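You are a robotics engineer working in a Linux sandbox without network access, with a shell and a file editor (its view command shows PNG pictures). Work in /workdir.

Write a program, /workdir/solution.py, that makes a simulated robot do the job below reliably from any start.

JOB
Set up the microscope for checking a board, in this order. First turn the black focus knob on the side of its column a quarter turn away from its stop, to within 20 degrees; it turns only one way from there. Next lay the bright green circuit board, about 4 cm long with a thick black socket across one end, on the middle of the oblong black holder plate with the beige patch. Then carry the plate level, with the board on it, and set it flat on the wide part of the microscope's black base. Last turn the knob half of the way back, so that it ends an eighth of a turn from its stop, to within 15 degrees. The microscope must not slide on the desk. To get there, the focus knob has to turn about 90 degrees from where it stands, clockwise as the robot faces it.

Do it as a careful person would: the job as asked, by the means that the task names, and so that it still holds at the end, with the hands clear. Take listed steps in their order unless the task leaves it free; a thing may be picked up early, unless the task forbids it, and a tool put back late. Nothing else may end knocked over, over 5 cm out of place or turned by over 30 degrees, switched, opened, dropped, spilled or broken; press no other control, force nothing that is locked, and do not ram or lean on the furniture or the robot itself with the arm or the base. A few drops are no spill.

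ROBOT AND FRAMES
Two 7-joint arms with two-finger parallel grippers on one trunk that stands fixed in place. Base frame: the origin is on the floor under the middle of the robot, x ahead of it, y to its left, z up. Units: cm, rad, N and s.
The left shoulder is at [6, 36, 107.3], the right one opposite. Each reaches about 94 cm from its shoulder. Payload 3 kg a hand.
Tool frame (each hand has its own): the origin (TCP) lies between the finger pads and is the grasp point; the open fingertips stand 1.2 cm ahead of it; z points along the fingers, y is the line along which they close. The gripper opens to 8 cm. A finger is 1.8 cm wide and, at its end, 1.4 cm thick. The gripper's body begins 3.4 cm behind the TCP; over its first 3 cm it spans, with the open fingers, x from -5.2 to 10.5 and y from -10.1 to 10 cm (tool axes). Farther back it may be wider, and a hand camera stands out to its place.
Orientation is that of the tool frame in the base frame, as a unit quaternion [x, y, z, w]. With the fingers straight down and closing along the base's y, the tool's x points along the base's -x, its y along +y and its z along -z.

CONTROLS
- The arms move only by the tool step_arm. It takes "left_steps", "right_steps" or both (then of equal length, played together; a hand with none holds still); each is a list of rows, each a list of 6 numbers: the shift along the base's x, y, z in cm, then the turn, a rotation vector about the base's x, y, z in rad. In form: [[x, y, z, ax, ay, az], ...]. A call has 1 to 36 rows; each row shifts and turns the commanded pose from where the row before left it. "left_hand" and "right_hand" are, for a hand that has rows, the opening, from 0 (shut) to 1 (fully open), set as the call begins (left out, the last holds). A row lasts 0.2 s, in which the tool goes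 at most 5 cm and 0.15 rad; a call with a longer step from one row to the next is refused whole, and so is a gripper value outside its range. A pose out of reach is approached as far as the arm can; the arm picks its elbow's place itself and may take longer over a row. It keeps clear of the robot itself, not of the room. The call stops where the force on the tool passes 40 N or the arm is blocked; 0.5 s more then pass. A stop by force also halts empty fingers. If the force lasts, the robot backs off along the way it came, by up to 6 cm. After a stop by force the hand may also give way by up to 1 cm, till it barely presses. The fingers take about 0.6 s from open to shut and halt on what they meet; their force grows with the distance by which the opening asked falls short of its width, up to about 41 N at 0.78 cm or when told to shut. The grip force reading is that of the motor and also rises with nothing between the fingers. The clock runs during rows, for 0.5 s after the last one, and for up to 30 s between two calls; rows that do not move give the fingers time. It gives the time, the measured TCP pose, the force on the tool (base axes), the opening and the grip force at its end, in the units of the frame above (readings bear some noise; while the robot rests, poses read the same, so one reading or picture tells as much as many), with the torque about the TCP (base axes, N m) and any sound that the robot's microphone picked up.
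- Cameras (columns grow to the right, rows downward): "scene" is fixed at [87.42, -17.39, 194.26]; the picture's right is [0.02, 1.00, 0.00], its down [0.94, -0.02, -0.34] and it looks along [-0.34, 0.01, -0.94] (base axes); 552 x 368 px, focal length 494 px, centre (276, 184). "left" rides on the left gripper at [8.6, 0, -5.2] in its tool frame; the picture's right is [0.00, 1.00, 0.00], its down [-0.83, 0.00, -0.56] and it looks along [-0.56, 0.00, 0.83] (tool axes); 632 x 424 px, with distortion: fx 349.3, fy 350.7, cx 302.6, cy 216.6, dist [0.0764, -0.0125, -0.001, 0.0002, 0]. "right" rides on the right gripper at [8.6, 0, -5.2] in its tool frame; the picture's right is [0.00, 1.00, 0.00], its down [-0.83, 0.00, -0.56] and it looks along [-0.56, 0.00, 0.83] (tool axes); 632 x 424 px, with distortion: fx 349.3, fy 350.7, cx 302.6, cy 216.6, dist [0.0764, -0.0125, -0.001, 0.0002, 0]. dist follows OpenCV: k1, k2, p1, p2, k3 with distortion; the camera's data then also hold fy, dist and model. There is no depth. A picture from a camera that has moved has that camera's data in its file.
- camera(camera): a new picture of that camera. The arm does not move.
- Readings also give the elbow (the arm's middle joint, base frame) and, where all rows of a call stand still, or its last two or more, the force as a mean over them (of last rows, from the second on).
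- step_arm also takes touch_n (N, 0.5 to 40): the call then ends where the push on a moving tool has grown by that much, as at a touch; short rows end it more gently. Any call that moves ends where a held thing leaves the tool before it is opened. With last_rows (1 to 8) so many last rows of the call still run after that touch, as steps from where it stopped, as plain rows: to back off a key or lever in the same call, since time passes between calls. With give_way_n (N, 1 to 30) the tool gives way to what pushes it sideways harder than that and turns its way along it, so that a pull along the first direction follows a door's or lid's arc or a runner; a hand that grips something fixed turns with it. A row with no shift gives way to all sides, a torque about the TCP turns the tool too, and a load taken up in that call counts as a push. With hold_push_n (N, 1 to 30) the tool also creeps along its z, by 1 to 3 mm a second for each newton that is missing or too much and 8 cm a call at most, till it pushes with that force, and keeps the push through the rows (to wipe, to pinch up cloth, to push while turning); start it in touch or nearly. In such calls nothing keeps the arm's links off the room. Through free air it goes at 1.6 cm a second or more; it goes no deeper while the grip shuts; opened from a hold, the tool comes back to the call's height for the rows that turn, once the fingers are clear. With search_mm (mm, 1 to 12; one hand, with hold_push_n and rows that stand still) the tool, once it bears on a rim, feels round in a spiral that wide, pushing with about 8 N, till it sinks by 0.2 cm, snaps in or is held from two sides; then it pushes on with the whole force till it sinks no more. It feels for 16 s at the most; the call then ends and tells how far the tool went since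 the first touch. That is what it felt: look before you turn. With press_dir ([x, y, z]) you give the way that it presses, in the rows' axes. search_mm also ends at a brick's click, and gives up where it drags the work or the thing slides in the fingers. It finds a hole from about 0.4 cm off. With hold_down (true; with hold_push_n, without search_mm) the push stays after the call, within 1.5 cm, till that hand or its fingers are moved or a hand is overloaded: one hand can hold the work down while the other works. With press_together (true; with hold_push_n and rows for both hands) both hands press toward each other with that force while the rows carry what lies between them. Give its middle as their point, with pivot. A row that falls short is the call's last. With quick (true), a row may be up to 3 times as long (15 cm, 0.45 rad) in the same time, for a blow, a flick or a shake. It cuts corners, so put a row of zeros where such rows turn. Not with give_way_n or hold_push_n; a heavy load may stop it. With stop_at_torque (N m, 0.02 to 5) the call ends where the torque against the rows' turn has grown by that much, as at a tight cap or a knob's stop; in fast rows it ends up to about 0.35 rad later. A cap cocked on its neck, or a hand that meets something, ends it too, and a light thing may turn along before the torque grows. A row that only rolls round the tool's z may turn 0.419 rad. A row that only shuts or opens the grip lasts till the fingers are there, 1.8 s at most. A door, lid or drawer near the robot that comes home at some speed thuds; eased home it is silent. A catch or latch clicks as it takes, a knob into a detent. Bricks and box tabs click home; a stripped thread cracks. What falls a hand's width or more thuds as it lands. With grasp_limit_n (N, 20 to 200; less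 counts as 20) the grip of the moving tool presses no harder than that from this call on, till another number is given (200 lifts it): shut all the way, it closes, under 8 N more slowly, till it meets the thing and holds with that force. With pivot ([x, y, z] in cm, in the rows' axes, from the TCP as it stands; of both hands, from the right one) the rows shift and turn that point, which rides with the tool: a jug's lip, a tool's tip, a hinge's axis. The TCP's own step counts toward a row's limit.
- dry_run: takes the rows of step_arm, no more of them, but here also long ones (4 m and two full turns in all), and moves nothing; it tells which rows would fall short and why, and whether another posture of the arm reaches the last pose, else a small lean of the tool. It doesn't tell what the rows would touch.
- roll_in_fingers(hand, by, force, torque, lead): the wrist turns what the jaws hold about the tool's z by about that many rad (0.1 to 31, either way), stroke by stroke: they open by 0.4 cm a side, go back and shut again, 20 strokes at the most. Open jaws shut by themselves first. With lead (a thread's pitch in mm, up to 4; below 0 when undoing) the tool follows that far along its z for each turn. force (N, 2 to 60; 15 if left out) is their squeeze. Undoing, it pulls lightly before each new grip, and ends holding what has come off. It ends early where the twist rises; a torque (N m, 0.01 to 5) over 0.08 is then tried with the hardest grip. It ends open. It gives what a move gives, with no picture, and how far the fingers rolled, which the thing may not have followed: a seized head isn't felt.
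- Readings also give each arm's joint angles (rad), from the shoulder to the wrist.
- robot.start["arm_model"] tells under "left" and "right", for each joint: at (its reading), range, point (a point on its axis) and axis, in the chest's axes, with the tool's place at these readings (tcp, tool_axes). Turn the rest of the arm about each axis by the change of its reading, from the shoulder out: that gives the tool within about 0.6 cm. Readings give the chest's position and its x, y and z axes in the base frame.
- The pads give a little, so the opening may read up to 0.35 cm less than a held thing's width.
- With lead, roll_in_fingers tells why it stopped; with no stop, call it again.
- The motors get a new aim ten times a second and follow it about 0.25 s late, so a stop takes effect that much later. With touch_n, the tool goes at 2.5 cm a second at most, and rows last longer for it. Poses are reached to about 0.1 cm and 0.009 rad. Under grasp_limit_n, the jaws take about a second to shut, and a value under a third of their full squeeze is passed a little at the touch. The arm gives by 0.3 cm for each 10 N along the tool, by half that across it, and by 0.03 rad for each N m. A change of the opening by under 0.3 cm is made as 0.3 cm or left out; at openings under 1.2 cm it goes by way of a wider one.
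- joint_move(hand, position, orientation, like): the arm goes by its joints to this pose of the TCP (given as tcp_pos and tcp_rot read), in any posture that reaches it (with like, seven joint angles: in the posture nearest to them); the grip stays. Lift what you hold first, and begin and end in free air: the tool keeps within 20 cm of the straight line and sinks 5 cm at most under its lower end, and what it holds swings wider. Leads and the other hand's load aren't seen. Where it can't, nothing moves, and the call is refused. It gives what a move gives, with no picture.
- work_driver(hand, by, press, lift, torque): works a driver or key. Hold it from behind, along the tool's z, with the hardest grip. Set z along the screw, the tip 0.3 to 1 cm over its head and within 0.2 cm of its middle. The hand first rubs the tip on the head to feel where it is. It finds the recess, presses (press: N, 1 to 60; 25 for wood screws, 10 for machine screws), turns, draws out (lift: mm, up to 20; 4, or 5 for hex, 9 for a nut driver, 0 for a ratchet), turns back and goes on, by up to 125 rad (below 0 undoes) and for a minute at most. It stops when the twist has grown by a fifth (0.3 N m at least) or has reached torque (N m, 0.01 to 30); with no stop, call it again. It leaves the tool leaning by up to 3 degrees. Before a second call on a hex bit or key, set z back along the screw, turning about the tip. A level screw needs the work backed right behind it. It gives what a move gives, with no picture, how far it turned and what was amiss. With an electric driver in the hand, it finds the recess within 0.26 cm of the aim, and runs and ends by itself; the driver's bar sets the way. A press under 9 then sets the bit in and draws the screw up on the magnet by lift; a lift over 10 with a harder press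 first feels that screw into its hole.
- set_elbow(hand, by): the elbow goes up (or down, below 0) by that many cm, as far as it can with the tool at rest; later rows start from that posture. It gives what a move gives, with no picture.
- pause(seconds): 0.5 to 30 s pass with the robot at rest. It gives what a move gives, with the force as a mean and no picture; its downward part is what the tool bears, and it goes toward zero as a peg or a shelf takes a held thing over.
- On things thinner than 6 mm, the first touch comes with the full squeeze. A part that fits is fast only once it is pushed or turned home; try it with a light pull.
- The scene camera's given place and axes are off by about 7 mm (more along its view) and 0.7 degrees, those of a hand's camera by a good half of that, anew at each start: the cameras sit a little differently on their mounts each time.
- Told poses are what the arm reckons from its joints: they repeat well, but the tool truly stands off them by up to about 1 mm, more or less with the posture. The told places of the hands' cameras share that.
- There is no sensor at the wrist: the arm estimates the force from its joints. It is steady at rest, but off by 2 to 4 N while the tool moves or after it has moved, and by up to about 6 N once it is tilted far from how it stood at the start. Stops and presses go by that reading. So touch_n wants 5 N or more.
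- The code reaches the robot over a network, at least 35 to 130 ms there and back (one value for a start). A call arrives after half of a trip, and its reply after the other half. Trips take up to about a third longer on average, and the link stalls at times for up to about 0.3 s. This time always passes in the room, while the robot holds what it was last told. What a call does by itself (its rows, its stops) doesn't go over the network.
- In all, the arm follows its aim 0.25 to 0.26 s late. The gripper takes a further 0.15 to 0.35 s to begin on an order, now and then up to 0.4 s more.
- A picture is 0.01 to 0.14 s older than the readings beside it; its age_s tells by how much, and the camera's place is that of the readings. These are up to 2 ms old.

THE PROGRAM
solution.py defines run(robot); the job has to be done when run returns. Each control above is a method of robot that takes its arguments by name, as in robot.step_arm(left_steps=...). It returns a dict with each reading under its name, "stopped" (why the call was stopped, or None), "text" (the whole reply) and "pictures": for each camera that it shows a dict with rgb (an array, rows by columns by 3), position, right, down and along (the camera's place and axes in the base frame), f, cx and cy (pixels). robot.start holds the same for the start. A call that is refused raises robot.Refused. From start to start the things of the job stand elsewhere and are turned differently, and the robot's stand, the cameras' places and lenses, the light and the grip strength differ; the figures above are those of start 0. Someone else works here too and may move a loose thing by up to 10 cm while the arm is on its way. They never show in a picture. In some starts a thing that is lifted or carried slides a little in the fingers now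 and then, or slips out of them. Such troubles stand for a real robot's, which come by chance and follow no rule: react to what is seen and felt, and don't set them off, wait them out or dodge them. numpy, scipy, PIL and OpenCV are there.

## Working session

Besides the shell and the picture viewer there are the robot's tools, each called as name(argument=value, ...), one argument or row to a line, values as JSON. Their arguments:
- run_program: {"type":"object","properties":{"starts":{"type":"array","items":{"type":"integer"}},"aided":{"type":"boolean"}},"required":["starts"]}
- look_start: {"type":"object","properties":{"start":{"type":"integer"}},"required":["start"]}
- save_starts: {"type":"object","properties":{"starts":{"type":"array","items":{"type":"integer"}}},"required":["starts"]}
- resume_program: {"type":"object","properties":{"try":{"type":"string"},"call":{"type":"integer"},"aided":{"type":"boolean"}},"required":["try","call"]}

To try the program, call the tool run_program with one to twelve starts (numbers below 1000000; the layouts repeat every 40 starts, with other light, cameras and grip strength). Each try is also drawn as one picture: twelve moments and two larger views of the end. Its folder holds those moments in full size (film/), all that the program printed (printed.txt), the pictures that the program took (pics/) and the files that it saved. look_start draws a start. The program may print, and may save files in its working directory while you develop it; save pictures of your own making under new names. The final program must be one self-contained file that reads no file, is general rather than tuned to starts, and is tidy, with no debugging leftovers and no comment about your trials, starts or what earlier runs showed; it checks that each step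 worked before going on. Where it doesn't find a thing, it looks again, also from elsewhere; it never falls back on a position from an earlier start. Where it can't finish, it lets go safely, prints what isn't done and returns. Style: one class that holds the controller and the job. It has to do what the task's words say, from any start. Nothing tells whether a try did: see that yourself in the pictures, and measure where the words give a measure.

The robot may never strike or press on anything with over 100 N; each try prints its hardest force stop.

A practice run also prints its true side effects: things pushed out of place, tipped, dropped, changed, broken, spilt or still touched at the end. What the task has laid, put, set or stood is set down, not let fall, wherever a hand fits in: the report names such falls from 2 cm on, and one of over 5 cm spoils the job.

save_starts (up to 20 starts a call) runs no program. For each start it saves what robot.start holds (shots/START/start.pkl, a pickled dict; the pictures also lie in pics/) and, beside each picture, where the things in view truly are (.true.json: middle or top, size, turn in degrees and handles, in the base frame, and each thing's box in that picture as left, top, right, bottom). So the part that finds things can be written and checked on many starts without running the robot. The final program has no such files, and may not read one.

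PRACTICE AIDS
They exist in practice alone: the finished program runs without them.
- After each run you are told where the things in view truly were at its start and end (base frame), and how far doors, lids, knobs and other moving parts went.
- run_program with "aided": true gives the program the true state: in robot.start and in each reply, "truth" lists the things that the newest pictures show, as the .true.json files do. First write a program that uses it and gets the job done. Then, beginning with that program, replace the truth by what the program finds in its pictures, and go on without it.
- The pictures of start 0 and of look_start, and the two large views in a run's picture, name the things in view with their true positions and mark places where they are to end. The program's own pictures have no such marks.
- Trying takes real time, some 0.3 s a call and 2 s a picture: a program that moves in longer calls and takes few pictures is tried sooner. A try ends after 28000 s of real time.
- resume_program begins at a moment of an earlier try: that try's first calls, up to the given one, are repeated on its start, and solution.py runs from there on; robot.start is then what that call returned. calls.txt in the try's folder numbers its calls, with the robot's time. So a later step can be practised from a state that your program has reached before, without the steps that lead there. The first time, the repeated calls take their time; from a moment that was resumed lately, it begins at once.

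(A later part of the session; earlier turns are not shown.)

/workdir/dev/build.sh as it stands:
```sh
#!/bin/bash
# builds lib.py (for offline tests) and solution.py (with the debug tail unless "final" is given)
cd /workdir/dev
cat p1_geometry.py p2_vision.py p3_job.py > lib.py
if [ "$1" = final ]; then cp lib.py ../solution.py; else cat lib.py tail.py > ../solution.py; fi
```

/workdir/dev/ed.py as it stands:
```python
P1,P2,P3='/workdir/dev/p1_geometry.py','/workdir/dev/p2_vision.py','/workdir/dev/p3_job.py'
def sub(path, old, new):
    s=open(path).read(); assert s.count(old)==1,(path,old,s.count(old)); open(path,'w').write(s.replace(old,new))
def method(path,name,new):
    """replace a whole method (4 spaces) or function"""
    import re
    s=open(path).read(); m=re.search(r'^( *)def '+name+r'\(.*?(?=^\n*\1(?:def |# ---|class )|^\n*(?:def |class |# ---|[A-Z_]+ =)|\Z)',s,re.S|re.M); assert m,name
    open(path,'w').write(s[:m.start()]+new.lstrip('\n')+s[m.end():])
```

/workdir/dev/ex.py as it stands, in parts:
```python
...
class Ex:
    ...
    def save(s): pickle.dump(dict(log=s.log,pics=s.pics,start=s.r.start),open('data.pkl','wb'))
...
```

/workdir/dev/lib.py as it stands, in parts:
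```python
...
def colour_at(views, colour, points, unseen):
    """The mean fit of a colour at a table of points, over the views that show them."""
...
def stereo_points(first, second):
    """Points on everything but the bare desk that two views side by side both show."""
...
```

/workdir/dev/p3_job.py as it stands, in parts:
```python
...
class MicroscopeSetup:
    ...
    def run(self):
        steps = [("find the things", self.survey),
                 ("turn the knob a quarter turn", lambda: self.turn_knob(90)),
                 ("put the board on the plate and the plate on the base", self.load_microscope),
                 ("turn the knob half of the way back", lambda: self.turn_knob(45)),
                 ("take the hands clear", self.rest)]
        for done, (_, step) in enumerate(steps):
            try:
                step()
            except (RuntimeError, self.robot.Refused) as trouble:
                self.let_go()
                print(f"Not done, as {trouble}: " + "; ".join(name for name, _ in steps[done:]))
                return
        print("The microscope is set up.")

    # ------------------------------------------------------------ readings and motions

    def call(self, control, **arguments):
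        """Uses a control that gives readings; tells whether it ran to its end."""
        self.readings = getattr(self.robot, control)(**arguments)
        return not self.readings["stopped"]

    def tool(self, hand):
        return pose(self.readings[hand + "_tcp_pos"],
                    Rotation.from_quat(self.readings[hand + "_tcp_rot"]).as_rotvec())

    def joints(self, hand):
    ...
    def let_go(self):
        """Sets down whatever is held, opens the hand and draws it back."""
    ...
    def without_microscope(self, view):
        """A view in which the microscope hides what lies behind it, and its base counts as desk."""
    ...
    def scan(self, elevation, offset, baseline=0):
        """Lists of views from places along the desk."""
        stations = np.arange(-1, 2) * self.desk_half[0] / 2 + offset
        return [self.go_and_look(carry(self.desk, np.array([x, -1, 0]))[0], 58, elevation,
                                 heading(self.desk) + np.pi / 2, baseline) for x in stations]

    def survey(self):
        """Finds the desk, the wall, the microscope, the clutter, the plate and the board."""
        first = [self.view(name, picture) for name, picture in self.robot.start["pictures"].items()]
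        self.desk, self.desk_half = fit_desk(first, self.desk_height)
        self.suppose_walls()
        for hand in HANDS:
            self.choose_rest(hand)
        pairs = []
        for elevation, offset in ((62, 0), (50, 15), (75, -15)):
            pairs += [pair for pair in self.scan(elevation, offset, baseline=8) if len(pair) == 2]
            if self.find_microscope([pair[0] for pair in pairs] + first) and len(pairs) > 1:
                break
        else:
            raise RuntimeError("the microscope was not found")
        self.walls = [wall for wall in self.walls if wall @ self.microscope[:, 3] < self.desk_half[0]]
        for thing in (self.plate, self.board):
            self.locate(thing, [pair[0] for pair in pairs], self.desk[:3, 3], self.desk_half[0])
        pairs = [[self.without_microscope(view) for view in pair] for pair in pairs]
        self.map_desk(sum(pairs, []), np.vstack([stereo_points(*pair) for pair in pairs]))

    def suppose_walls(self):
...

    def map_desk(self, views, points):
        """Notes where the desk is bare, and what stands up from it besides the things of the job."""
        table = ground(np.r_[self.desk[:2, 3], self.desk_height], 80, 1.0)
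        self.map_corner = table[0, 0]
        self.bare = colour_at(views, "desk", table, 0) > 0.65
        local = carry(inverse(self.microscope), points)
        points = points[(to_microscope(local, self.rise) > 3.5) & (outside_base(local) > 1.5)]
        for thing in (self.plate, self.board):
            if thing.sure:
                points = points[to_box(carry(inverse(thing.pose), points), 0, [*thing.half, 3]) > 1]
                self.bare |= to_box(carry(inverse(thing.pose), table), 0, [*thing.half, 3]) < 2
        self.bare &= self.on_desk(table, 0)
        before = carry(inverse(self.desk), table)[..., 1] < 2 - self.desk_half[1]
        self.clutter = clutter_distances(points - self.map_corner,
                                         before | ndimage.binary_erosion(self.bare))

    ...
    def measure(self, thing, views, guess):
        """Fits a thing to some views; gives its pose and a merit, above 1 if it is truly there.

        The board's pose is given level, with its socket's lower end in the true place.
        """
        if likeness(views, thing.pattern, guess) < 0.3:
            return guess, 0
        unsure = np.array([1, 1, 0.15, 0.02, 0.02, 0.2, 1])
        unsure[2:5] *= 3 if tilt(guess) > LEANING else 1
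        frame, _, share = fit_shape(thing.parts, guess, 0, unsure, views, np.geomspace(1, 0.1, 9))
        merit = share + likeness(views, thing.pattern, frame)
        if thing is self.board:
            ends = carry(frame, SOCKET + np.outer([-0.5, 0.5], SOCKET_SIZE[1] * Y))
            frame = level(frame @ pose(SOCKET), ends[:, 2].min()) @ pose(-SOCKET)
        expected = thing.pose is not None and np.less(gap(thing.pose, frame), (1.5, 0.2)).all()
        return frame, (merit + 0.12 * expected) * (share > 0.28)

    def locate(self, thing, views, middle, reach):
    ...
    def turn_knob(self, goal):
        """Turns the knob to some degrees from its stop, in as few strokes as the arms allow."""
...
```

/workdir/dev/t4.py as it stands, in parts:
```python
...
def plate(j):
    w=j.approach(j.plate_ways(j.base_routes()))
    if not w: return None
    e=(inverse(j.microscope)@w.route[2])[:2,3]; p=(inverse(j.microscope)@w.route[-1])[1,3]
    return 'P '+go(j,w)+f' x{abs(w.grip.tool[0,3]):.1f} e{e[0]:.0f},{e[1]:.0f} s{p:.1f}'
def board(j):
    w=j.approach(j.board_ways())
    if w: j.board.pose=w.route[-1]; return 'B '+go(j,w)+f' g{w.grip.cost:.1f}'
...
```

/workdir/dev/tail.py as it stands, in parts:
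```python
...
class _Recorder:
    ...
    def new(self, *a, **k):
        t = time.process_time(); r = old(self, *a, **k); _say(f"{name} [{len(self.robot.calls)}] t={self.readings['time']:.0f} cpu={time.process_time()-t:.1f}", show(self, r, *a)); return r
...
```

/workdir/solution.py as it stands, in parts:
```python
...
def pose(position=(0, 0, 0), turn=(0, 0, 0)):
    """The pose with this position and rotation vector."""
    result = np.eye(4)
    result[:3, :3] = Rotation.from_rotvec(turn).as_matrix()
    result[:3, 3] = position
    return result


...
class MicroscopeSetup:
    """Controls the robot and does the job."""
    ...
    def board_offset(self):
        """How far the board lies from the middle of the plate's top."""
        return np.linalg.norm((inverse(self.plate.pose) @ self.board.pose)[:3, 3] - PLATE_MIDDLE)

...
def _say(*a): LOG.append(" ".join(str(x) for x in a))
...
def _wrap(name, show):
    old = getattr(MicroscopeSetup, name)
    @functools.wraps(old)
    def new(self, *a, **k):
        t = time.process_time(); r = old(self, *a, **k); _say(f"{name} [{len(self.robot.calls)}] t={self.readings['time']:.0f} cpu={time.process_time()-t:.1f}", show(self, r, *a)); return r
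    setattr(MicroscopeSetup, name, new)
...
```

View /tmp/maps_b.png

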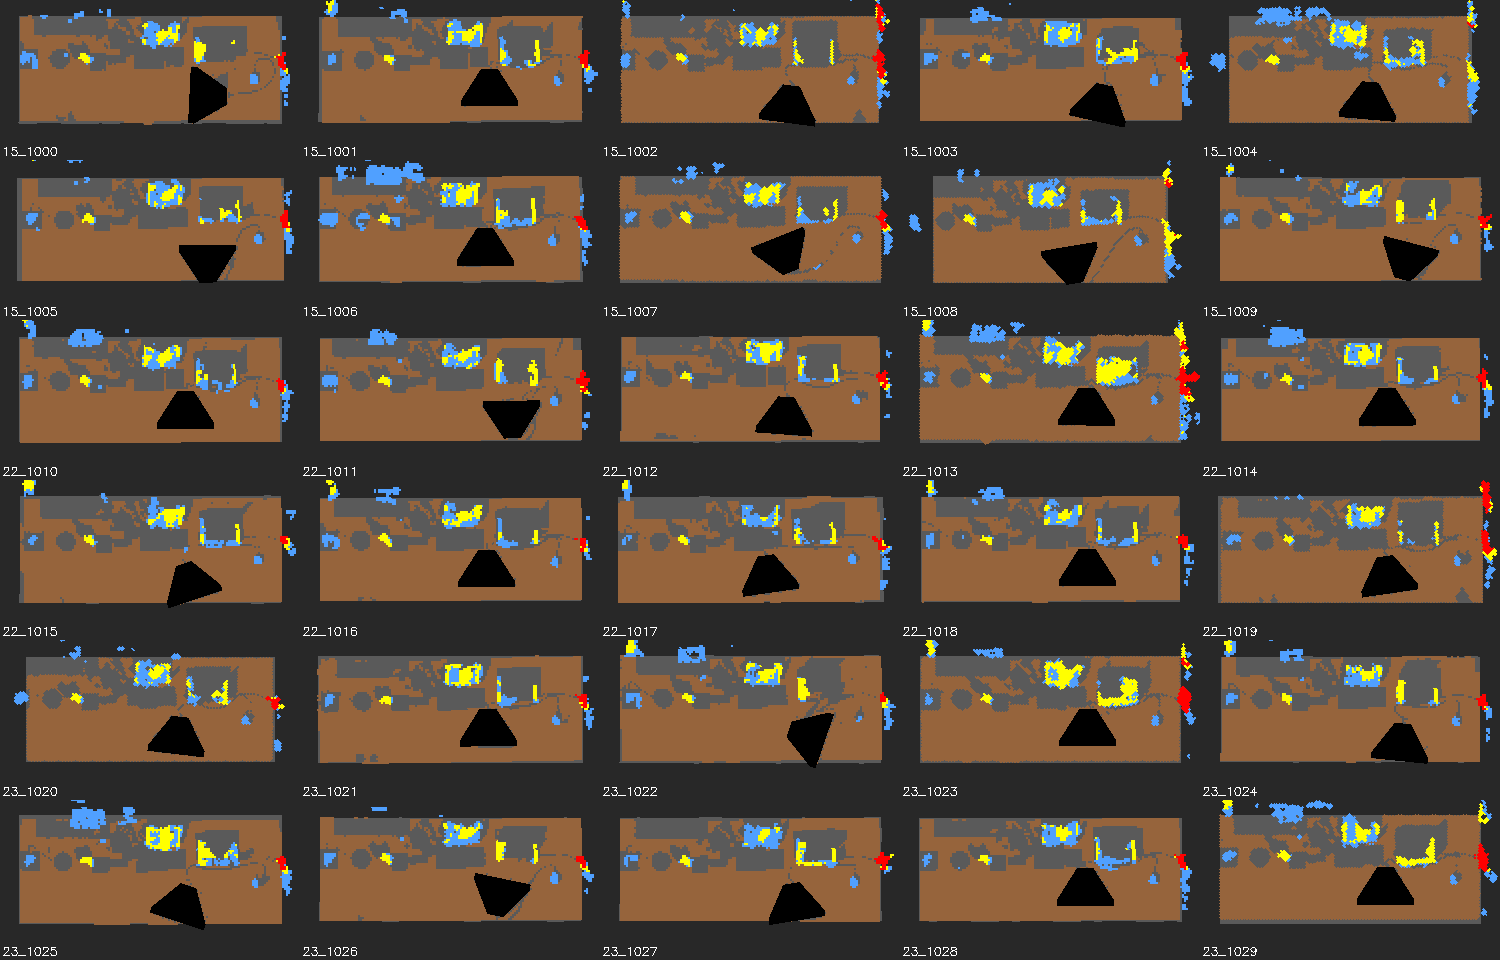

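```bash
cd /workdir/dev && python3 - <<'EOF'
import numpy as np
from PIL import Image
im=np.array(Image.open('/tmp/maps_b.png'))
for name,(x,y) in dict(s1002=(757,62),s1003=(1107,73),s1019=(1359,543),s1017=(757,536)).items():
    w=im[y-5:y+6,x-5:x+6].reshape(-1,3); print(name,'red',(w==(255,0,0)).all(1).sum(),'yellow',(w==(255,255,0)).all(1).sum())
from ed import *
sub(P3,'''        return frame, (merit + 0.12 * expected) * (share > 0.28)
''','''        return frame, (merit + 0.12 * expected) * (share > (0.2 if expected else 0.3))
''')
sub(P3,'''                 ("turn the knob a quarter turn", lambda: self.turn_knob(90)),
                 ("put the board on the plate and the plate on the base", self.load_microscope),
                 ("turn the knob half of the way back", lambda: self.turn_knob(45)),
''','''                 ("turn the knob a quarter turn", lambda: self.persist(self.turn_knob, 90)),
                 ("put the board on the plate and the plate on the base",
                  lambda: self.persist(self.load_microscope)),
                 ("turn the knob half of the way back", lambda: self.persist(self.turn_knob, 45)),
''')
sub(P3,'''        print("The microscope is set up.")
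''','''        print("The microscope is set up.")

    def persist(self, step, *arguments):
        """Does a step; where it gets stuck, looks at the desk anew and takes it up again."""
        for _ in range(2):
            try:
                return step(*arguments)
            except (RuntimeError, self.robot.Refused) as trouble:
                print(f"Looking again, as {trouble}.")
                self.let_go()
                self.look_again()
        return step(*arguments)
''')
sub(P3,'''    def survey(self):
''','''    def stereo_scan(self, elevation, offset):
        return [pair for pair in self.scan(elevation, offset, baseline=8) if len(pair) == 2]

    def survey(self):
''')
sub(P3,'''            pairs += [pair for pair in self.scan(elevation, offset, baseline=8) if len(pair) == 2]
''','''            pairs += self.stereo_scan(elevation, offset)
''')
sub(P3,'''        pairs = [[self.without_microscope(view) for view in pair] for pair in pairs]
        self.map_desk(sum(pairs, []), np.vstack([stereo_points(*pair) for pair in pairs]))
''','''        self.map_desk(pairs)

    def look_again(self):
        """Maps the desk from other places, and doubts what was seen of the plate and the board."""
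        self.shunned.clear()
        pairs = self.stereo_scan(self.random.uniform(55, 70), self.random.uniform(-8, 8))
        if len(pairs) > 1:
            self.map_desk(pairs)
        self.plate.sure = self.board.sure = False
''')
sub(P3,'''    def map_desk(self, views, points):
        """Notes where the desk is bare, and what stands up from it besides the things of the job."""
''','''    def map_desk(self, pairs):
        """Notes where the desk is bare, and what stands up from it besides the things of the job."""
        pairs = [[self.without_microscope(view) for view in pair] for pair in pairs]
        points = np.vstack([stereo_points(*pair) for pair in pairs])
''')
sub(P3,'''colour_at(views, "desk", table, 0) > 0.65''','''colour_at(sum(pairs, []), "desk", table, 0) > 0.65''')
EOF
./build.sh; grep -n "def map_desk" -A22 p3_job.py; awk 'length>104' lib.py | head; grep -h "locate" -B1 /tmp/last/*.txt >/dev/null; python3 - <<'EOF'
# shares of the winning fits that were not expected (first sightings and moved things), over all logs
import glob,re
import numpy as np
rows=[]
for f in glob.glob('/tmp/last/*.txt')+glob.glob('/workdir/runs/02[014]_*/log.txt')+glob.glob('/workdir/runs/014_*/log.txt'):
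    fits=[]
    for l in open(f):
        m=re.match(r'    fit n=([34]) .* share ([\d.]+) like ([\d.]+)',l)
        if m: fits.append((float(m[2]),float(m[3])))
        elif l.startswith('locate'):
            if fits and 'True' in l:
                k=max(range(len(fits)),key=lambda i:sum(fits[i])*(fits[i][0]>.28)); rows.append((fits[k][0],fits[k][1],'plate' in l,f[-22:]))
            fits=[]
print(len(rows)); print(sorted(rows)[:14])
EOF
```

```text
s1002 red 0 yellow 0
s1003 red 0 yellow 0
s1019 red 0 yellow 0
s1017 red 0 yellow 0
422:    def map_desk(self, pairs):
423-        """Notes where the desk is bare, and what stands up from it besides the things of the job."""
424-        pairs = [[self.without_microscope(view) for view in pair] for pair in pairs]
425-        points = np.vstack([stereo_points(*pair) for pair in pairs])
426-        table = ground(np.r_[self.desk[:2, 3], self.desk_height], 80, 1.0)
427-        self.map_corner = table[0, 0]
428-        self.bare = colour_at(sum(pairs, []), "desk", table, 0) > 0.65
429-        local = carry(inverse(self.microscope), points)
430-        points = points[(to_microscope(local, self.rise) > 3.5) & (outside_base(local) > 1.5)]
431-        for thing in (self.plate, self.board):
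432-            if thing.sure:
433-                points = points[to_box(carry(inverse(thing.pose), points), 0, [*thing.half, 3]) > 1]
434-                self.bare |= to_box(carry(inverse(thing.pose), table), 0, [*thing.half, 3]) < 2
435-        self.bare &= self.on_desk(table, 0)
436-        before = carry(inverse(self.desk), table)[..., 1] < 2 - self.desk_half[1]
437-        self.clutter = clutter_distances(points - self.map_corner,
438-                                         before | ndimage.binary_erosion(self.bare))
439-
440-    def on_desk(self, points, margin):
441-        return (np.abs(carry(inverse(self.desk), points)[..., :2]) < self.desk_half + margin).all(-1)
442-
443-    def on_base(self, points):
444-        return outside_base(carry(inverse(self.microscope), points)) < 0
515
[(0.31, 0.73, True, '/024_start1022/log.txt'), (0.32, 0.68, True, '/tmp/last/23_1022.txt'), (0.33, 0.62, True, 'ns/021_start62/log.txt'), (0.35, 0.75, True, 'ns/021_start45/log.txt'), (0.35, 0.77, False, '/tmp/last/22_1015.txt'), (0.35, 0.82, True, '/tmp/last/23_1021.txt'), (0.35, 0.82, True, 'ns/014_start38/log.txt'), (0.36, 0.74, True, '/tmp/last/23_1026.txt'), (0.36, 0.82, True, '/tmp/last/22_1015.txt'), (0.36, 0.83, True, 'ns/014_start37/log.txt'), (0.36, 0.85, True, '/tmp/last/22_1019.txt'), (0.36, 0.85, True, '/tmp/last/23_1029.txt'), (0.37, 0.76, False, 'ns/014_start38/log.txt'), (0.37, 0.81, True, '/tmp/last/23_1028.txt')]
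```

```bash
cd /workdir/dev && ./build.sh && cat >> ../solution.py <<'EOF'
_FLAGS = set()
_load_old = MicroscopeSetup.plate_is_in_place
def _in_place(self):
    r = _load_old(self)
    if r and "pose" not in _FLAGS:
        _FLAGS.add("pose"); self.plate.pose = self.plate.pose @ pose([4.9, 1.3, 0], -1.1 * Z); _say("PLANTED false pose"); return False
    if not r and "map" not in _FLAGS and self.board_offset() < 0.8:
        _FLAGS.add("map"); self.clutter = np.minimum(self.clutter, 0.0 + 99 * (np.arange(45) > 12)); _say("PLANTED false map")
        self.make_room = lambda: self.__dict__.pop("make_room") and False
    return r
MicroscopeSetup.plate_is_in_place = _in_place
_wrap("look_again", lambda s, r: "")
EOF
```

```text
(no output)
```

run_program(
  starts=[1022,1027,1011,1029],
  aided=true,
)

```text
start 1022: the program ran to its end; ended at 332 s after 209 calls; force stops 0; side effects: none; picture: runs/027_start1022/film.png
truly, at the start (base frame, cm): focus knob middle [73.1, -18.8, 96.5], turned to -0.0 degrees (shut 0.0, open 300.0); green test board middle [65.3, 24.3, 76.3], turned 174.0 degrees; board holder top [69.9, 10.5, 76.8], turned -33.0 degrees; black board holder middle [69.7, 10.2, 76.5], turned -33.0 degrees; stereo microscope middle [74.9, -26.2, 92.9], turned -109.0 degrees; microscope light key middle [76.8, -20.6, 109.9], slid to -0.0 (shut 0.0, open 0.2); microscope head middle [74.8, -28.2, 97.4], slid to -0.0 (shut 0.0, open 5.0)
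truly, at the end (base frame, cm): focus knob middle [73.0, -18.8, 97.2], turned to 44.5 degrees (shut 0.0, open 300.0); green test board middle [72.7, -28.5, 79.0], turned 160.0 degrees; board holder top [73.0, -28.3, 78.6], turned -19.0 degrees; black board holder middle [72.9, -28.7, 78.3], turned -19.0 degrees; stereo microscope middle [74.9, -26.2, 92.9], turned -109.0 degrees
truly, parts that move: focus knob turns from 0 (shut) to 300 (open) degrees: -0 at the start, -0 to 89.5 on the way, 44.5 at the end; microscope light key slides from 0 (shut) to 2 (open) mm: -0 at the start, -0 to -0 on the way, -0 at the end; microscope head slides from 0 (shut) to 50 (open) mm: -0 at the start, -0 to 14.9 on the way, 7.4 at the end; heating plate knob turns from 0 (shut) to 90 (open) degrees: 0 at the start, 0 to 0 on the way, 0 at the end; alcohol pump dish slides from 0 (shut) to 6 (open) mm: -0 at the start, -0 to -0 on the way, -0 at the end; first organiser lid turns from 0 (shut) to 120 (open) degrees: -0 at the start, -0 to -0 on the way, -0 at the end; second organiser lid turns from 0 (shut) to 120 (open) degrees: -0 at the start, -0 to -0 on the way, -0 at the end; third organiser lid turns from 0 (shut) to 120 (open) degrees: -0 at the start, -0 to -0 on the way, -0 at the end
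Looking again, as no grip takes the board to the plate and the plate to the base.
Looking again, as no grip takes the board to the plate and the plate to the base.
The microscope is set up.

start 1027: the program ran to its end; ended at 317 s after 203 calls; force stops 0; side effects: none; picture: runs/027_start1027/film.png
truly, at the start (base frame, cm): focus knob middle [68.8, -10.5, 96.0], turned to -0.0 degrees (shut 0.0, open 300.0); green test board middle [55.8, 26.0, 76.3], turned -146.0 degrees; board holder top [58.3, 13.0, 76.8], turned -166.0 degrees; black board holder middle [58.2, 13.4, 76.5], turned -166.0 degrees; stereo microscope middle [63.0, -15.6, 92.6], turned -171.0 degrees; microscope light key middle [69.4, -14.5, 109.4], slid to -0.0 (shut 0.0, open 0.2); microscope head middle [61.4, -16.4, 97.2], slid to -0.0 (shut 0.0, open 5.0)
truly, at the end (base frame, cm): focus knob middle [68.8, -10.5, 96.7], turned to 43.1 degrees (shut 0.0, open 300.0); green test board middle [59.2, -15.4, 78.8], turned 97.0 degrees; board holder top [59.0, -15.6, 78.4], turned 98.0 degrees; black board holder middle [59.4, -15.6, 78.1], turned 98.0 degrees; stereo microscope middle [63.0, -15.6, 92.6], turned -171.0 degrees; microscope head middle [61.4, -16.4, 97.9], slid to 0.72 (shut 0.0, open 5.0)
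truly, parts that move: focus knob turns from 0 (shut) to 300 (open) degrees: -0 at the start, -0 to 89 on the way, 43.1 at the end; microscope light key slides from 0 (shut) to 2 (open) mm: -0 at the start, -0 to -0 on the way, -0 at the end; microscope head slides from 0 (shut) to 50 (open) mm: -0 at the start, -0 to 14.8 on the way, 7.2 at the end; alcohol pump dish slides from 0 (shut) to 6 (open) mm: -0 at the start, -0 to -0 on the way, -0 at the end; first organiser lid turns from 0 (shut) to 120 (open) degrees: -0 at the start, -0 to -0 on the way, -0 at the end; second organiser lid turns from 0 (shut) to 120 (open) degrees: -0 at the start, -0 to -0 on the way, -0 at the end
Looking again, as no grip takes the board to the plate and the plate to the base.
Looking again, as no grip takes the board to the plate and the plate to the base.
The microscope is set up.

start 1011: the program ran to its end; ended at 351 s after 225 calls; force stops 0; side effects: none; picture: runs/027_start1011/film.png
truly, at the start (base frame, cm): focus knob middle [42.6, -23.4, 96.0], turned to -0.0 degrees (shut 0.0, open 300.0); green test board middle [44.1, 20.4, 76.3], turned -115.0 degrees; board holder top [46.8, 28.6, 76.8], turned 175.0 degrees; black board holder middle [46.8, 29.0, 76.5], turned 175.0 degrees; stereo microscope middle [49.0, -19.1, 92.6], turned 1.0 degrees; microscope light key middle [42.5, -19.3, 109.4], slid to -0.0 (shut 0.0, open 0.2); microscope head middle [50.7, -18.6, 97.2], slid to -0.0 (shut 0.0, open 5.0)
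truly, at the end (base frame, cm): focus knob middle [42.6, -23.4, 96.7], turned to 44.1 degrees (shut 0.0, open 300.0); green test board middle [52.8, -16.9, 78.8], turned -1.0 degrees; board holder top [52.8, -17.0, 78.4], turned -89.0 degrees; black board holder middle [52.4, -17.0, 78.1], turned -89.0 degrees; stereo microscope middle [49.0, -19.1, 92.6], turned 1.0 degrees; microscope light key middle [42.5, -19.3, 109.4], slid to -0.0 (shut 0.0, open 0.2); microscope head middle [50.7, -18.6, 97.9], slid to 0.74 (shut 0.0, open 5.0)
truly, parts that move: focus knob turns from 0 (shut) to 300 (open) degrees: -0 at the start, -0 to 89.8 on the way, 44.1 at the end; microscope light key slides from 0 (shut) to 2 (open) mm: -0 at the start, -0 to -0 on the way, -0 at the end; microscope head slides from 0 (shut) to 50 (open) mm: -0 at the start, -0 to 15 on the way, 7.4 at the end; alcohol pump dish slides from 0 (shut) to 6 (open) mm: -0 at the start, -0 to -0 on the way, -0 at the end; heating plate knob turns from 0 (shut) to 90 (open) degrees: 0 at the start, 0 to 0 on the way, 0 at the end; first organiser lid turns from 0 (shut) to 120 (open) degrees: -0 at the start, -0 to -0 on the way, -0 at the end; second organiser lid turns from 0 (shut) to 120 (open) degrees: -0 at the start, -0 to -0 on the way, -0 at the end
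The circuit board has slipped out of the fingers.
Looking again, as no grip takes the board to the plate and the plate to the base.
Looking again, as no grip takes the board to the plate and the plate to the base.
The microscope is set up.

start 1029: the program ran to its end; ended at 362 s after 228 calls; force stops 0; side effects: none; picture: runs/027_start1029/film.png
truly, at the start (base frame, cm): focus knob middle [94.3, -15.2, 96.0], turned to -0.0 degrees (shut 0.0, open 300.0); green test board middle [51.3, 19.9, 76.3], turned -166.0 degrees; board holder top [64.0, 3.0, 76.8], turned 28.0 degrees; black board holder middle [64.2, 2.7, 76.5], turned 28.0 degrees; stereo microscope middle [92.6, -22.7, 92.6], turned -135.0 degrees
truly, at the end (base frame, cm): focus knob middle [94.3, -15.2, 96.7], turned to 42.5 degrees (shut 0.0, open 300.0); green test board middle [89.7, -24.1, 78.8], turned 136.0 degrees; board holder top [89.8, -23.9, 78.4], turned -45.0 degrees; black board holder middle [89.5, -24.2, 78.1], turned -45.0 degrees; stereo microscope middle [92.6, -22.7, 92.6], turned -135.0 degrees
truly, parts that move: focus knob turns from 0 (shut) to 300 (open) degrees: -0 at the start, -0 to 89.6 on the way, 42.5 at the end; microscope head slides from 0 (shut) to 50 (open) mm: -0 at the start, -0 to 14.9 on the way, 7.1 at the end; microscope light key slides from 0 (shut) to 2 (open) mm: -0 at the start, -0 to -0 on the way, -0 at the end; alcohol pump dish slides from 0 (shut) to 6 (open) mm: -0 at the start, -0 to -0 on the way, -0 at the end; first organiser lid turns from 0 (shut) to 120 (open) degrees: -0 at the start, -0 to -0 on the way, -0 at the end; second organiser lid turns from 0 (shut) to 120 (open) degrees: -0 at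 the start, -0 to -0 on the way, -0 at the end; third organiser lid turns from 0 (shut) to 120 (open) degrees: -0 at the start, -0 to -0 on the way, -0 at the end; fifth organiser lid turns from 0 (shut) to 120 (open) degrees: -0 at the start, -0 to -0 on the way, -0 at the end
Looking again, as no grip takes the board to the plate and the plate to the base.
Looking again, as no grip takes the board to the plate and the plate to the base.
The microscope is set up.
```

```bash
cd /workdir/dev && for s in 1022 1027 1011 1029; do echo "== $s"; sed -n '/PLANTED false pose/,$p' ../runs/027_start$s/log.txt | grep "^locate\|^look_again\|stopped\|REFUSED\|^make_room" | cut -c1-120; done; ./build.sh final; grep -c "_say\|PLANTED\|pickle" ../solution.py; python3 -m pyflakes ../solution.py 2>&1 | head -3; tail -4 ../solution.py
```

```text
== 1022
make_room [148] t=240 cpu=2.2 False
look_again [175] t=277 cpu=1.9 
locate [181] t=286 cpu=0.5 holder plate True (72.71,-28.92,77.85|-18.2 t0.7)
locate [184] t=289 cpu=0.3 circuit board True (72.57,-28.58,78.62|161.1 t0.0)
== 1027
make_room [140] t=219 cpu=5.8 False
look_again [169] t=261 cpu=2.0 
locate [178] t=274 cpu=0.5 holder plate True (59.13,-15.62,77.58|98.4 t0.3)
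locate [181] t=277 cpu=0.4 circuit board True (59.33,-15.50,78.32|97.9 t0.0)
== 1011
make_room [172] t=271 cpu=6.7 False
look_again [194] t=302 cpu=1.7 
locate [202] t=315 cpu=0.6 holder plate True (52.60,-16.97,77.59|-88.9 t0.5)
locate [207] t=321 cpu=0.4 circuit board True (52.92,-16.91,78.37|0.1 t0.0)
== 1029
make_room [169] t=276 cpu=2.2 False
look_again [193] t=306 cpu=1.6 
locate [202] t=318 cpu=0.5 holder plate True (89.50,-24.36,77.63|-44.1 t0.1)
locate [205] t=321 cpu=0.4 circuit board True (89.82,-24.14,78.45|136.1 t0.0)
0
python3.13: No module named pyflakes


def run(robot):
    MicroscopeSetup(robot).run()
```

run_program(
  starts=[1030,1031,1032,1033,1034,1035,1036,1037,1038,1039],
  aided=false,
)

```text
start 1030: the program ran to its end; ended at 229 s after 133 calls; force stops 0; side effects: none; picture: runs/028_start1030/film.png
truly, at the start (base frame, cm): focus knob middle [80.9, -12.4, 96.0], turned to -0.0 degrees (shut 0.0, open 300.0); green test board middle [63.4, 16.5, 76.3], turned 156.0 degrees; board holder top [73.5, 7.1, 76.8], turned 6.0 degrees; black board holder middle [73.5, 6.7, 76.5], turned 6.0 degrees; stereo microscope middle [74.4, -16.5, 92.6], turned -180.0 degrees; microscope light key middle [80.9, -16.5, 109.4], slid to -0.0 (shut 0.0, open 0.2); microscope head middle [72.7, -17.1, 97.2], slid to -0.0 (shut 0.0, open 5.0)
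truly, at the end (base frame, cm): focus knob middle [80.9, -12.4, 96.7], turned to 43.1 degrees (shut 0.0, open 300.0); green test board middle [71.6, -15.9, 78.8], turned 0.0 degrees; board holder top [71.5, -16.0, 78.4], turned -90.0 degrees; black board holder middle [71.1, -16.0, 78.1], turned -90.0 degrees; stereo microscope middle [74.4, -16.5, 92.6], turned -180.0 degrees
truly, parts that move: focus knob turns from 0 (shut) to 300 (open) degrees: -0 at the start, -0 to 88.9 on the way, 43.1 at the end; microscope light key slides from 0 (shut) to 2 (open) mm: -0 at the start, -0 to -0 on the way, -0 at the end; microscope head slides from 0 (shut) to 50 (open) mm: -0 at the start, -0 to 14.8 on the way, 7.2 at the end; alcohol pump dish slides from 0 (shut) to 6 (open) mm: -0 at the start, -0 to -0 on the way, -0 at the end; first organiser lid turns from 0 (shut) to 120 (open) degrees: -0 at the start, -0 to -0 on the way, -0 at the end
The microscope is set up.

start 1031: the program ran to its end; ended at 222 s after 130 calls; force stops 0; side effects: none; picture: runs/028_start1031/film.png
truly, at the start (base frame, cm): focus knob middle [69.6, 44.9, 96.0], turned to -0.0 degrees (shut 0.0, open 300.0); green test board middle [33.0, 64.7, 76.3], turned -108.0 degrees; board holder top [41.1, 50.4, 76.8], turned 49.0 degrees; black board holder middle [41.4, 50.1, 76.5], turned 49.0 degrees; stereo microscope middle [67.9, 37.4, 92.6], turned -135.0 degrees
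truly, at the end (base frame, cm): focus knob middle [69.6, 44.9, 96.7], turned to 43.5 degrees (shut 0.0, open 300.0); black board holder middle [64.5, 35.7, 78.1], turned 136.0 degrees; stereo microscope middle [67.9, 37.4, 92.6], turned -135.0 degrees; microscope light key middle [72.4, 42.0, 109.4], slid to -0.0 (shut 0.0, open 0.2); microscope head middle [67.0, 35.8, 97.9], slid to 0.73 (shut 0.0, open 5.0)
truly, parts that move: focus knob turns from 0 (shut) to 300 (open) degrees: -0 at the start, -0 to 89.2 on the way, 43.5 at the end; microscope light key slides from 0 (shut) to 2 (open) mm: -0 at the start, -0 to -0 on the way, -0 at the end; microscope head slides from 0 (shut) to 50 (open) mm: -0 at the start, -0 to 14.9 on the way, 7.3 at the end; alcohol pump dish slides from 0 (shut) to 6 (open) mm: -0 at the start, -0 to -0 on the way, -0 at the end; first organiser lid turns from 0 (shut) to 120 (open) degrees: -0 at the start, -0 to -0 on the way, -0 at the end; fifth organiser lid turns from 0 (shut) to 120 (open) degrees: -0 at the start, -0 to -0 on the way, -0 at the end
The microscope is set up.

start 1032: the program ran to its end; ended at 266 s after 154 calls; force stops 0; side effects: none; picture: runs/028_start1032/film.png
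truly, at the start (base frame, cm): focus knob middle [72.7, -19.4, 96.0], turned to -0.0 degrees (shut 0.0, open 300.0); green test board middle [67.8, 31.5, 76.3], turned -171.0 degrees; board holder top [75.6, 7.1, 76.8], turned -127.0 degrees; black board holder middle [75.3, 7.3, 76.5], turned -127.0 degrees; stereo microscope middle [67.6, -25.1, 92.6], turned -164.0 degrees; microscope light key middle [73.8, -23.3, 109.4], slid to -0.0 (shut 0.0, open 0.2); microscope head middle [66.0, -26.1, 97.2], slid to -0.0 (shut 0.0, open 5.0)
truly, at the end (base frame, cm): focus knob middle [72.7, -19.4, 96.8], turned to 44.6 degrees (shut 0.0, open 300.0); green test board middle [63.9, -25.7, 78.8], turned 18.0 degrees; board holder top [63.7, -25.6, 78.4], turned 105.0 degrees; black board holder middle [64.0, -25.5, 78.1], turned 105.0 degrees; stereo microscope middle [67.6, -25.1, 92.6], turned -164.0 degrees; microscope head middle [66.0, -26.1, 97.9], slid to 0.74 (shut 0.0, open 5.0)
truly, parts that move: focus knob turns from 0 (shut) to 300 (open) degrees: -0 at the start, -0 to 89.5 on the way, 44.6 at the end; microscope light key slides from 0 (shut) to 2 (open) mm: -0 at the start, -0 to -0 on the way, -0 at the end; microscope head slides from 0 (shut) to 50 (open) mm: -0 at the start, -0 to 14.9 on the way, 7.4 at the end; alcohol pump dish slides from 0 (shut) to 6 (open) mm: -0 at the start, -0 to -0 on the way, -0 at the end; fifth organiser lid turns from 0 (shut) to 120 (open) degrees: -0 at the start, -0 to -0 on the way, -0 at the end; fourth organiser lid turns from 0 (shut) to 120 (open) degrees: -0 at the start, -0 to -0 on the way, -0 at the end; third organiser lid turns from 0 (shut) to 120 (open) degrees: -0 at the start, -0 to -0 on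 the way, -0 at the end; first organiser lid turns from 0 (shut) to 120 (open) degrees: -0 at the start, -0 to -0 on the way, -0 at the end
The holder plate has slipped out of the fingers.
The holder plate has slid by about 2 degrees in the fingers.
The microscope is set up.

start 1033: the program ran to its end; ended at 231 s after 127 calls; force stops 0; side effects: none; picture: runs/028_start1033/film.png
truly, at the start (base frame, cm): focus knob middle [69.4, -27.5, 96.0], turned to -0.0 degrees (shut 0.0, open 300.0); green test board middle [64.3, 38.2, 76.3], turned 146.0 degrees; board holder top [68.8, 17.9, 76.8], turned 173.0 degrees; black board holder middle [68.9, 18.3, 76.5], turned 173.0 degrees; stereo microscope middle [63.6, -32.6, 92.6], turned -171.0 degrees; microscope light key middle [70.0, -31.6, 109.4], slid to -0.0 (shut 0.0, open 0.2); microscope head middle [62.0, -33.4, 97.2], slid to -0.0 (shut 0.0, open 5.0)
truly, at the end (base frame, cm): focus knob middle [69.4, -27.5, 96.7], turned to 42.9 degrees (shut 0.0, open 300.0); green test board middle [59.7, -32.6, 78.8], turned 97.0 degrees; board holder top [59.5, -32.5, 78.4], turned 98.0 degrees; black board holder middle [59.9, -32.4, 78.1], turned 98.0 degrees; stereo microscope middle [63.6, -32.6, 92.6], turned -171.0 degrees; microscope head middle [62.0, -33.4, 97.9], slid to 0.71 (shut 0.0, open 5.0); microscope light key middle [70.0, -31.6, 109.4], slid to -0.0 (shut 0.0, open 0.2)
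truly, parts that move: focus knob turns from 0 (shut) to 300 (open) degrees: -0 at the start, -0 to 89.9 on the way, 42.9 at the end; microscope light key slides from 0 (shut) to 2 (open) mm: -0 at the start, -0 to -0 on the way, -0 at the end; microscope head slides from 0 (shut) to 50 (open) mm: -0 at the start, -0 to 15 on the way, 7.1 at the end; heating plate knob turns from 0 (shut) to 90 (open) degrees: 0 at the start, 0 to 0 on the way, 0 at the end; alcohol pump dish slides from 0 (shut) to 6 (open) mm: -0 at the start, -0 to -0 on the way, -0 at the end; fifth organiser lid turns from 0 (shut) to 120 (open) degrees: -0 at the start, -0 to -0 on the way, -0 at the end; fourth organiser lid turns from 0 (shut) to 120 (open) degrees: -0 at the start, -0 to -0 on the way, -0 at the end; third organiser lid turns from 0 (shut) to 120 (open) degrees: -0 at the start, -0 to -0 on the way, -0 at the end
The holder plate has slid by about 2 degrees in the fingers.
The microscope is set up.

start 1034: the program ran to its end; ended at 222 s after 131 calls; force stops 0; side effects: none; picture: runs/028_start1034/film.png
truly, at the start (base frame, cm): focus knob middle [46.1, -21.5, 96.0], turned to -0.0 degrees (shut 0.0, open 300.0); green test board middle [45.8, 35.3, 76.3], turned 180.0 degrees; board holder top [41.0, 10.6, 76.8], turned -93.0 degrees; black board holder middle [40.6, 10.6, 76.5], turned -93.0 degrees; stereo microscope middle [40.4, -26.6, 92.6], turned -171.0 degrees; microscope light key middle [46.8, -25.5, 109.4], slid to -0.0 (shut 0.0, open 0.2); microscope head middle [38.8, -27.4, 97.2], slid to -0.0 (shut 0.0, open 5.0); alcohol pump dish middle [58.5, 24.5, 83.8], slid to -0.0 (shut 0.0, open 0.6)
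truly, at the end (base frame, cm): focus knob middle [46.1, -21.5, 96.8], turned to 44.4 degrees (shut 0.0, open 300.0); green test board middle [36.9, -26.7, 78.8], turned -167.0 degrees; board holder top [37.4, -26.6, 78.4], turned -79.0 degrees; black board holder middle [37.0, -26.7, 78.1], turned -79.0 degrees; stereo microscope middle [40.4, -26.6, 92.6], turned -171.0 degrees; microscope light key middle [46.8, -25.5, 109.4], slid to -0.0 (shut 0.0, open 0.2); microscope head middle [38.8, -27.4, 97.9], slid to 0.74 (shut 0.0, open 5.0)
truly, parts that move: focus knob turns from 0 (shut) to 300 (open) degrees: -0 at the start, -0 to 89.5 on the way, 44.4 at the end; microscope light key slides from 0 (shut) to 2 (open) mm: -0 at the start, -0 to -0 on the way, -0 at the end; microscope head slides from 0 (shut) to 50 (open) mm: -0 at the start, -0 to 14.9 on the way, 7.4 at the end; alcohol pump dish slides from 0 (shut) to 6 (open) mm: -0 at the start, -0 to -0 on the way, -0 at the end; fifth organiser lid turns from 0 (shut) to 120 (open) degrees: -0 at the start, -0 to -0 on the way, -0 at the end; fourth organiser lid turns from 0 (shut) to 120 (open) degrees: -0 at the start, -0 to -0 on the way, -0 at the end; third organiser lid turns from 0 (shut) to 120 (open) degrees: -0 at the start, -0 to -0 on the way, -0 at the end; first organiser lid turns from 0 (shut) to 120 (open) degrees: -0 at the start, -0 to -0 on the way, -0 at the end
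The microscope is set up.

start 1035: the program ran to its end; ended at 231 s after 138 calls; force stops 0; side effects: none; picture: runs/028_start1035/film.png
truly, at the start (base frame, cm): focus knob middle [82.6, -10.8, 96.0], turned to -0.0 degrees (shut 0.0, open 300.0); green test board middle [73.6, 38.4, 76.3], turned -107.0 degrees; board holder top [70.4, 14.4, 76.8], turned 94.0 degrees; black board holder middle [70.8, 14.4, 76.5], turned 94.0 degrees; stereo microscope middle [76.3, -15.2, 92.6], turned -177.0 degrees; microscope light key middle [82.8, -14.9, 109.4], slid to -0.0 (shut 0.0, open 0.2); microscope head middle [74.6, -15.8, 97.2], slid to -0.0 (shut 0.0, open 5.0)
truly, at the end (base frame, cm): focus knob middle [82.6, -10.8, 96.8], turned to 45.5 degrees (shut 0.0, open 300.0); green test board middle [72.7, -14.6, 78.8], turned -88.0 degrees; board holder top [72.4, -14.6, 78.4], turned 93.0 degrees; black board holder middle [72.8, -14.6, 78.1], turned 93.0 degrees; stereo microscope middle [76.3, -15.2, 92.6], turned -177.0 degrees
truly, parts that move: focus knob turns from 0 (shut) to 300 (open) degrees: -0 at the start, -0 to 90.6 on the way, 45.5 at the end; microscope light key slides from 0 (shut) to 2 (open) mm: -0 at the start, -0 to -0 on the way, -0 at the end; microscope head slides from 0 (shut) to 50 (open) mm: -0 at the start, -0 to 15.1 on the way, 7.6 at the end; alcohol pump dish slides from 0 (shut) to 6 (open) mm: -0 at the start, -0 to -0 on the way, -0 at the end; first organiser lid turns from 0 (shut) to 120 (open) degrees: -0 at the start, -0 to -0 on the way, -0 at the end; second organiser lid turns from 0 (shut) to 120 (open) degrees: -0 at the start, -0 to -0 on the way, -0 at the end; third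 organiser lid turns from 0 (shut) to 120 (open) degrees: -0 at the start, -0 to -0 on the way, -0 at the end
The microscope is set up.

start 1036: the program ran to its end; ended at 280 s after 156 calls; force stops 0; side effects: none; picture: runs/028_start1036/film.png
truly, at the start (base frame, cm): focus knob middle [83.3, -17.0, 96.0], turned to -0.0 degrees (shut 0.0, open 300.0); green test board middle [72.2, 46.1, 76.3], turned 47.0 degrees; board holder top [73.9, 10.7, 76.8], turned -48.0 degrees; black board holder middle [73.6, 10.4, 76.5], turned -48.0 degrees; stereo microscope middle [76.6, -20.8, 92.6], turned 177.0 degrees; microscope light key middle [83.1, -21.1, 109.4], slid to -0.0 (shut 0.0, open 0.2); microscope head middle [74.8, -21.3, 97.2], slid to -0.0 (shut 0.0, open 5.0)
truly, at the end (base frame, cm): focus knob middle [83.3, -17.0, 96.8], turned to 44.5 degrees (shut 0.0, open 300.0); green test board middle [74.0, -19.3, 78.8], turned 10.0 degrees; board holder top [74.1, -19.2, 78.4], turned -79.0 degrees; black board holder middle [73.7, -19.3, 78.1], turned -79.0 degrees; stereo microscope middle [76.6, -20.8, 92.6], turned 177.0 degrees
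truly, parts that move: focus knob turns from 0 (shut) to 300 (open) degrees: -0 at the start, -0 to 89.9 on the way, 44.5 at the end; microscope light key slides from 0 (shut) to 2 (open) mm: -0 at the start, -0 to -0 on the way, -0 at the end; microscope head slides from 0 (shut) to 50 (open) mm: -0 at the start, -0 to 15 on the way, 7.4 at the end; alcohol pump dish slides from 0 (shut) to 6 (open) mm: -0 at the start, -0 to -0 on the way, -0 at the end; fifth organiser lid turns from 0 (shut) to 120 (open) degrees: -0 at the start, -0 to -0 on the way, -0 at the end; fourth organiser lid turns from 0 (shut) to 120 (open) degrees: -0 at the start, -0 to -0 on the way, -0 at the end; third organiser lid turns from 0 (shut) to 120 (open) degrees: -0 at the start, -0 to -0 on the way, -0 at the end
The microscope is set up.

start 1037: the program ran to its end; ended at 242 s after 136 calls; force stops 0; side effects: none; picture: runs/028_start1037/film.png
truly, at the start (base frame, cm): focus knob middle [77.4, -13.7, 96.0], turned to -0.0 degrees (shut 0.0, open 300.0); green test board middle [62.5, 42.5, 76.3], turned -91.0 degrees; board holder top [63.8, 25.8, 76.8], turned 177.0 degrees; black board holder middle [63.8, 26.2, 76.5], turned 177.0 degrees; stereo microscope middle [70.8, -17.7, 92.6], turned 179.0 degrees; microscope light key middle [77.3, -17.8, 109.4], slid to -0.0 (shut 0.0, open 0.2); microscope head middle [69.1, -18.2, 97.2], slid to -0.0 (shut 0.0, open 5.0)
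truly, at the end (base frame, cm): focus knob middle [77.4, -13.7, 96.7], turned to 43.0 degrees (shut 0.0, open 300.0); green test board middle [67.6, -17.2, 78.8], turned 0.0 degrees; board holder top [67.9, -17.2, 78.4], turned -90.0 degrees; black board holder middle [67.5, -17.2, 78.1], turned -90.0 degrees; stereo microscope middle [70.8, -17.7, 92.6], turned 179.0 degrees
truly, parts that move: focus knob turns from 0 (shut) to 300 (open) degrees: -0 at the start, -0 to 89.4 on the way, 43 at the end; microscope light key slides from 0 (shut) to 2 (open) mm: -0 at the start, -0 to -0 on the way, -0 at the end; microscope head slides from 0 (shut) to 50 (open) mm: -0 at the start, -0 to 14.9 on the way, 7.2 at the end; alcohol pump dish slides from 0 (shut) to 6 (open) mm: -0 at the start, -0 to -0 on the way, -0 at the end; first organiser lid turns from 0 (shut) to 120 (open) degrees: -0 at the start, -0 to -0 on the way, -0 at the end; second organiser lid turns from 0 (shut) to 120 (open) degrees: -0 at the start, -0 to -0 on the way, -0 at the end
The microscope is set up.

start 1038: the program ran to its end; ended at 223 s after 126 calls; force stops 0; side effects: none; picture: runs/028_start1038/film.png
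truly, at the start (base frame, cm): focus knob middle [65.9, -17.4, 96.0], turned to -0.0 degrees (shut 0.0, open 300.0); green test board middle [46.1, 2.5, 76.3], turned 89.0 degrees; board holder top [53.9, 17.2, 76.8], turned -5.0 degrees; black board holder middle [53.9, 16.8, 76.5], turned -5.0 degrees; stereo microscope middle [59.4, -21.6, 92.6], turned 180.0 degrees; microscope light key middle [65.9, -21.5, 109.4], slid to -0.0 (shut 0.0, open 0.2); microscope head middle [57.7, -22.1, 97.2], slid to -0.0 (shut 0.0, open 5.0); alcohol pump dish middle [73.5, 29.5, 83.8], slid to -0.0 (shut 0.0, open 0.6)
truly, at the end (base frame, cm): focus knob middle [65.9, -17.4, 96.7], turned to 43.7 degrees (shut 0.0, open 300.0); green test board middle [56.3, -20.9, 78.8], turned -1.0 degrees; board holder top [56.5, -21.0, 78.4], turned -90.0 degrees; black board holder middle [56.1, -21.0, 78.1], turned -90.0 degrees; stereo microscope middle [59.4, -21.6, 92.6], turned 180.0 degrees; microscope light key middle [65.9, -21.5, 109.4], slid to -0.0 (shut 0.0, open 0.2); microscope head middle [57.7, -22.1, 97.9], slid to 0.73 (shut 0.0, open 5.0)
truly, parts that move: focus knob turns from 0 (shut) to 300 (open) degrees: -0 at the start, -0 to 89.3 on the way, 43.7 at the end; microscope light key slides from 0 (shut) to 2 (open) mm: -0 at the start, -0 to -0 on the way, -0 at the end; microscope head slides from 0 (shut) to 50 (open) mm: -0 at the start, -0 to 14.9 on the way, 7.3 at the end; alcohol pump dish slides from 0 (shut) to 6 (open) mm: -0 at the start, -0 to -0 on the way, -0 at the end; first organiser lid turns from 0 (shut) to 120 (open) degrees: -0 at the start, -0 to -0 on the way, -0 at the end; second organiser lid turns from 0 (shut) to 120 (open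) degrees: -0 at the start, -0 to -0 on the way, -0 at the end; third organiser lid turns from 0 (shut) to 120 (open) degrees: -0 at the start, -0 to -0 on the way, -0 at the end
The microscope is set up.

start 1039: the program ran to its end; ended at 227 s after 127 calls; force stops 0; side effects: none; picture: runs/028_start1039/film.png
truly, at the start (base frame, cm): focus knob middle [75.9, -17.4, 96.0], turned to -0.0 degrees (shut 0.0, open 300.0); green test board middle [73.1, 22.3, 76.3], turned 84.0 degrees; board holder top [55.8, 12.3, 76.8], turned 79.0 degrees; black board holder middle [56.2, 12.2, 76.5], turned 79.0 degrees; stereo microscope middle [69.4, -21.6, 92.6], turned 180.0 degrees; microscope light key middle [75.9, -21.5, 109.4], slid to -0.0 (shut 0.0, open 0.2); microscope head middle [67.7, -22.1, 97.2], slid to -0.0 (shut 0.0, open 5.0)
truly, at the end (base frame, cm): focus knob middle [75.9, -17.4, 96.7], turned to 44.1 degrees (shut 0.0, open 300.0); green test board middle [65.9, -20.8, 78.8], turned 89.0 degrees; board holder top [65.6, -20.8, 78.4], turned 89.0 degrees; black board holder middle [66.0, -20.8, 78.1], turned 89.0 degrees; stereo microscope middle [69.4, -21.6, 92.6], turned 180.0 degrees
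truly, parts that move: focus knob turns from 0 (shut) to 300 (open) degrees: -0 at the start, -0 to 89.7 on the way, 44.1 at the end; microscope light key slides from 0 (shut) to 2 (open) mm: -0 at the start, -0 to -0 on the way, -0 at the end; microscope head slides from 0 (shut) to 50 (open) mm: -0 at the start, -0 to 15 on the way, 7.4 at the end; alcohol pump dish slides from 0 (shut) to 6 (open) mm: -0 at the start, -0 to -0 on the way, -0 at the end; first organiser lid turns from 0 (shut) to 120 (open) degrees: -0 at the start, -0 to -0 on the way, -0 at the end; second organiser lid turns from 0 (shut) to 120 (open) degrees: -0 at the start, -0 to -0 on the way, -0 at the end
The microscope is set up.
```

```bash
cd /workdir/runs && python3 - <<'EOF'
import glob
from PIL import Image
a=sorted(glob.glob('028_start1031/pics/*.png'))[-5:-2]; b=sorted(glob.glob('028_start1032/pics/*.png')); print([f[-13:] for f in a],[f[-13:] for f in b][15:])
fs=a+b[16:22]
W=Image.new('RGB',(3*474,3*318))
for k,f in enumerate(fs): W.paste(Image.open(f).convert('RGB').resize((474,318)),(k%3*474,k//3*318))
W.save('/tmp/check_1031_1032.png')
EOF
```

```text
['/116_left.png', '/119_left.png', '/134_left.png'] ['/098_left.png', '/102_left.png', '/109_left.png', '/112_left.png', '/118_left.png', '/124_left.png', '/127_left.png', '/134_left.png', '/137_left.png', '/141_left.png', '/144_left.png', '/148_left.png', '/163_left.png', '/172_left.png', '/181_left.png']
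```

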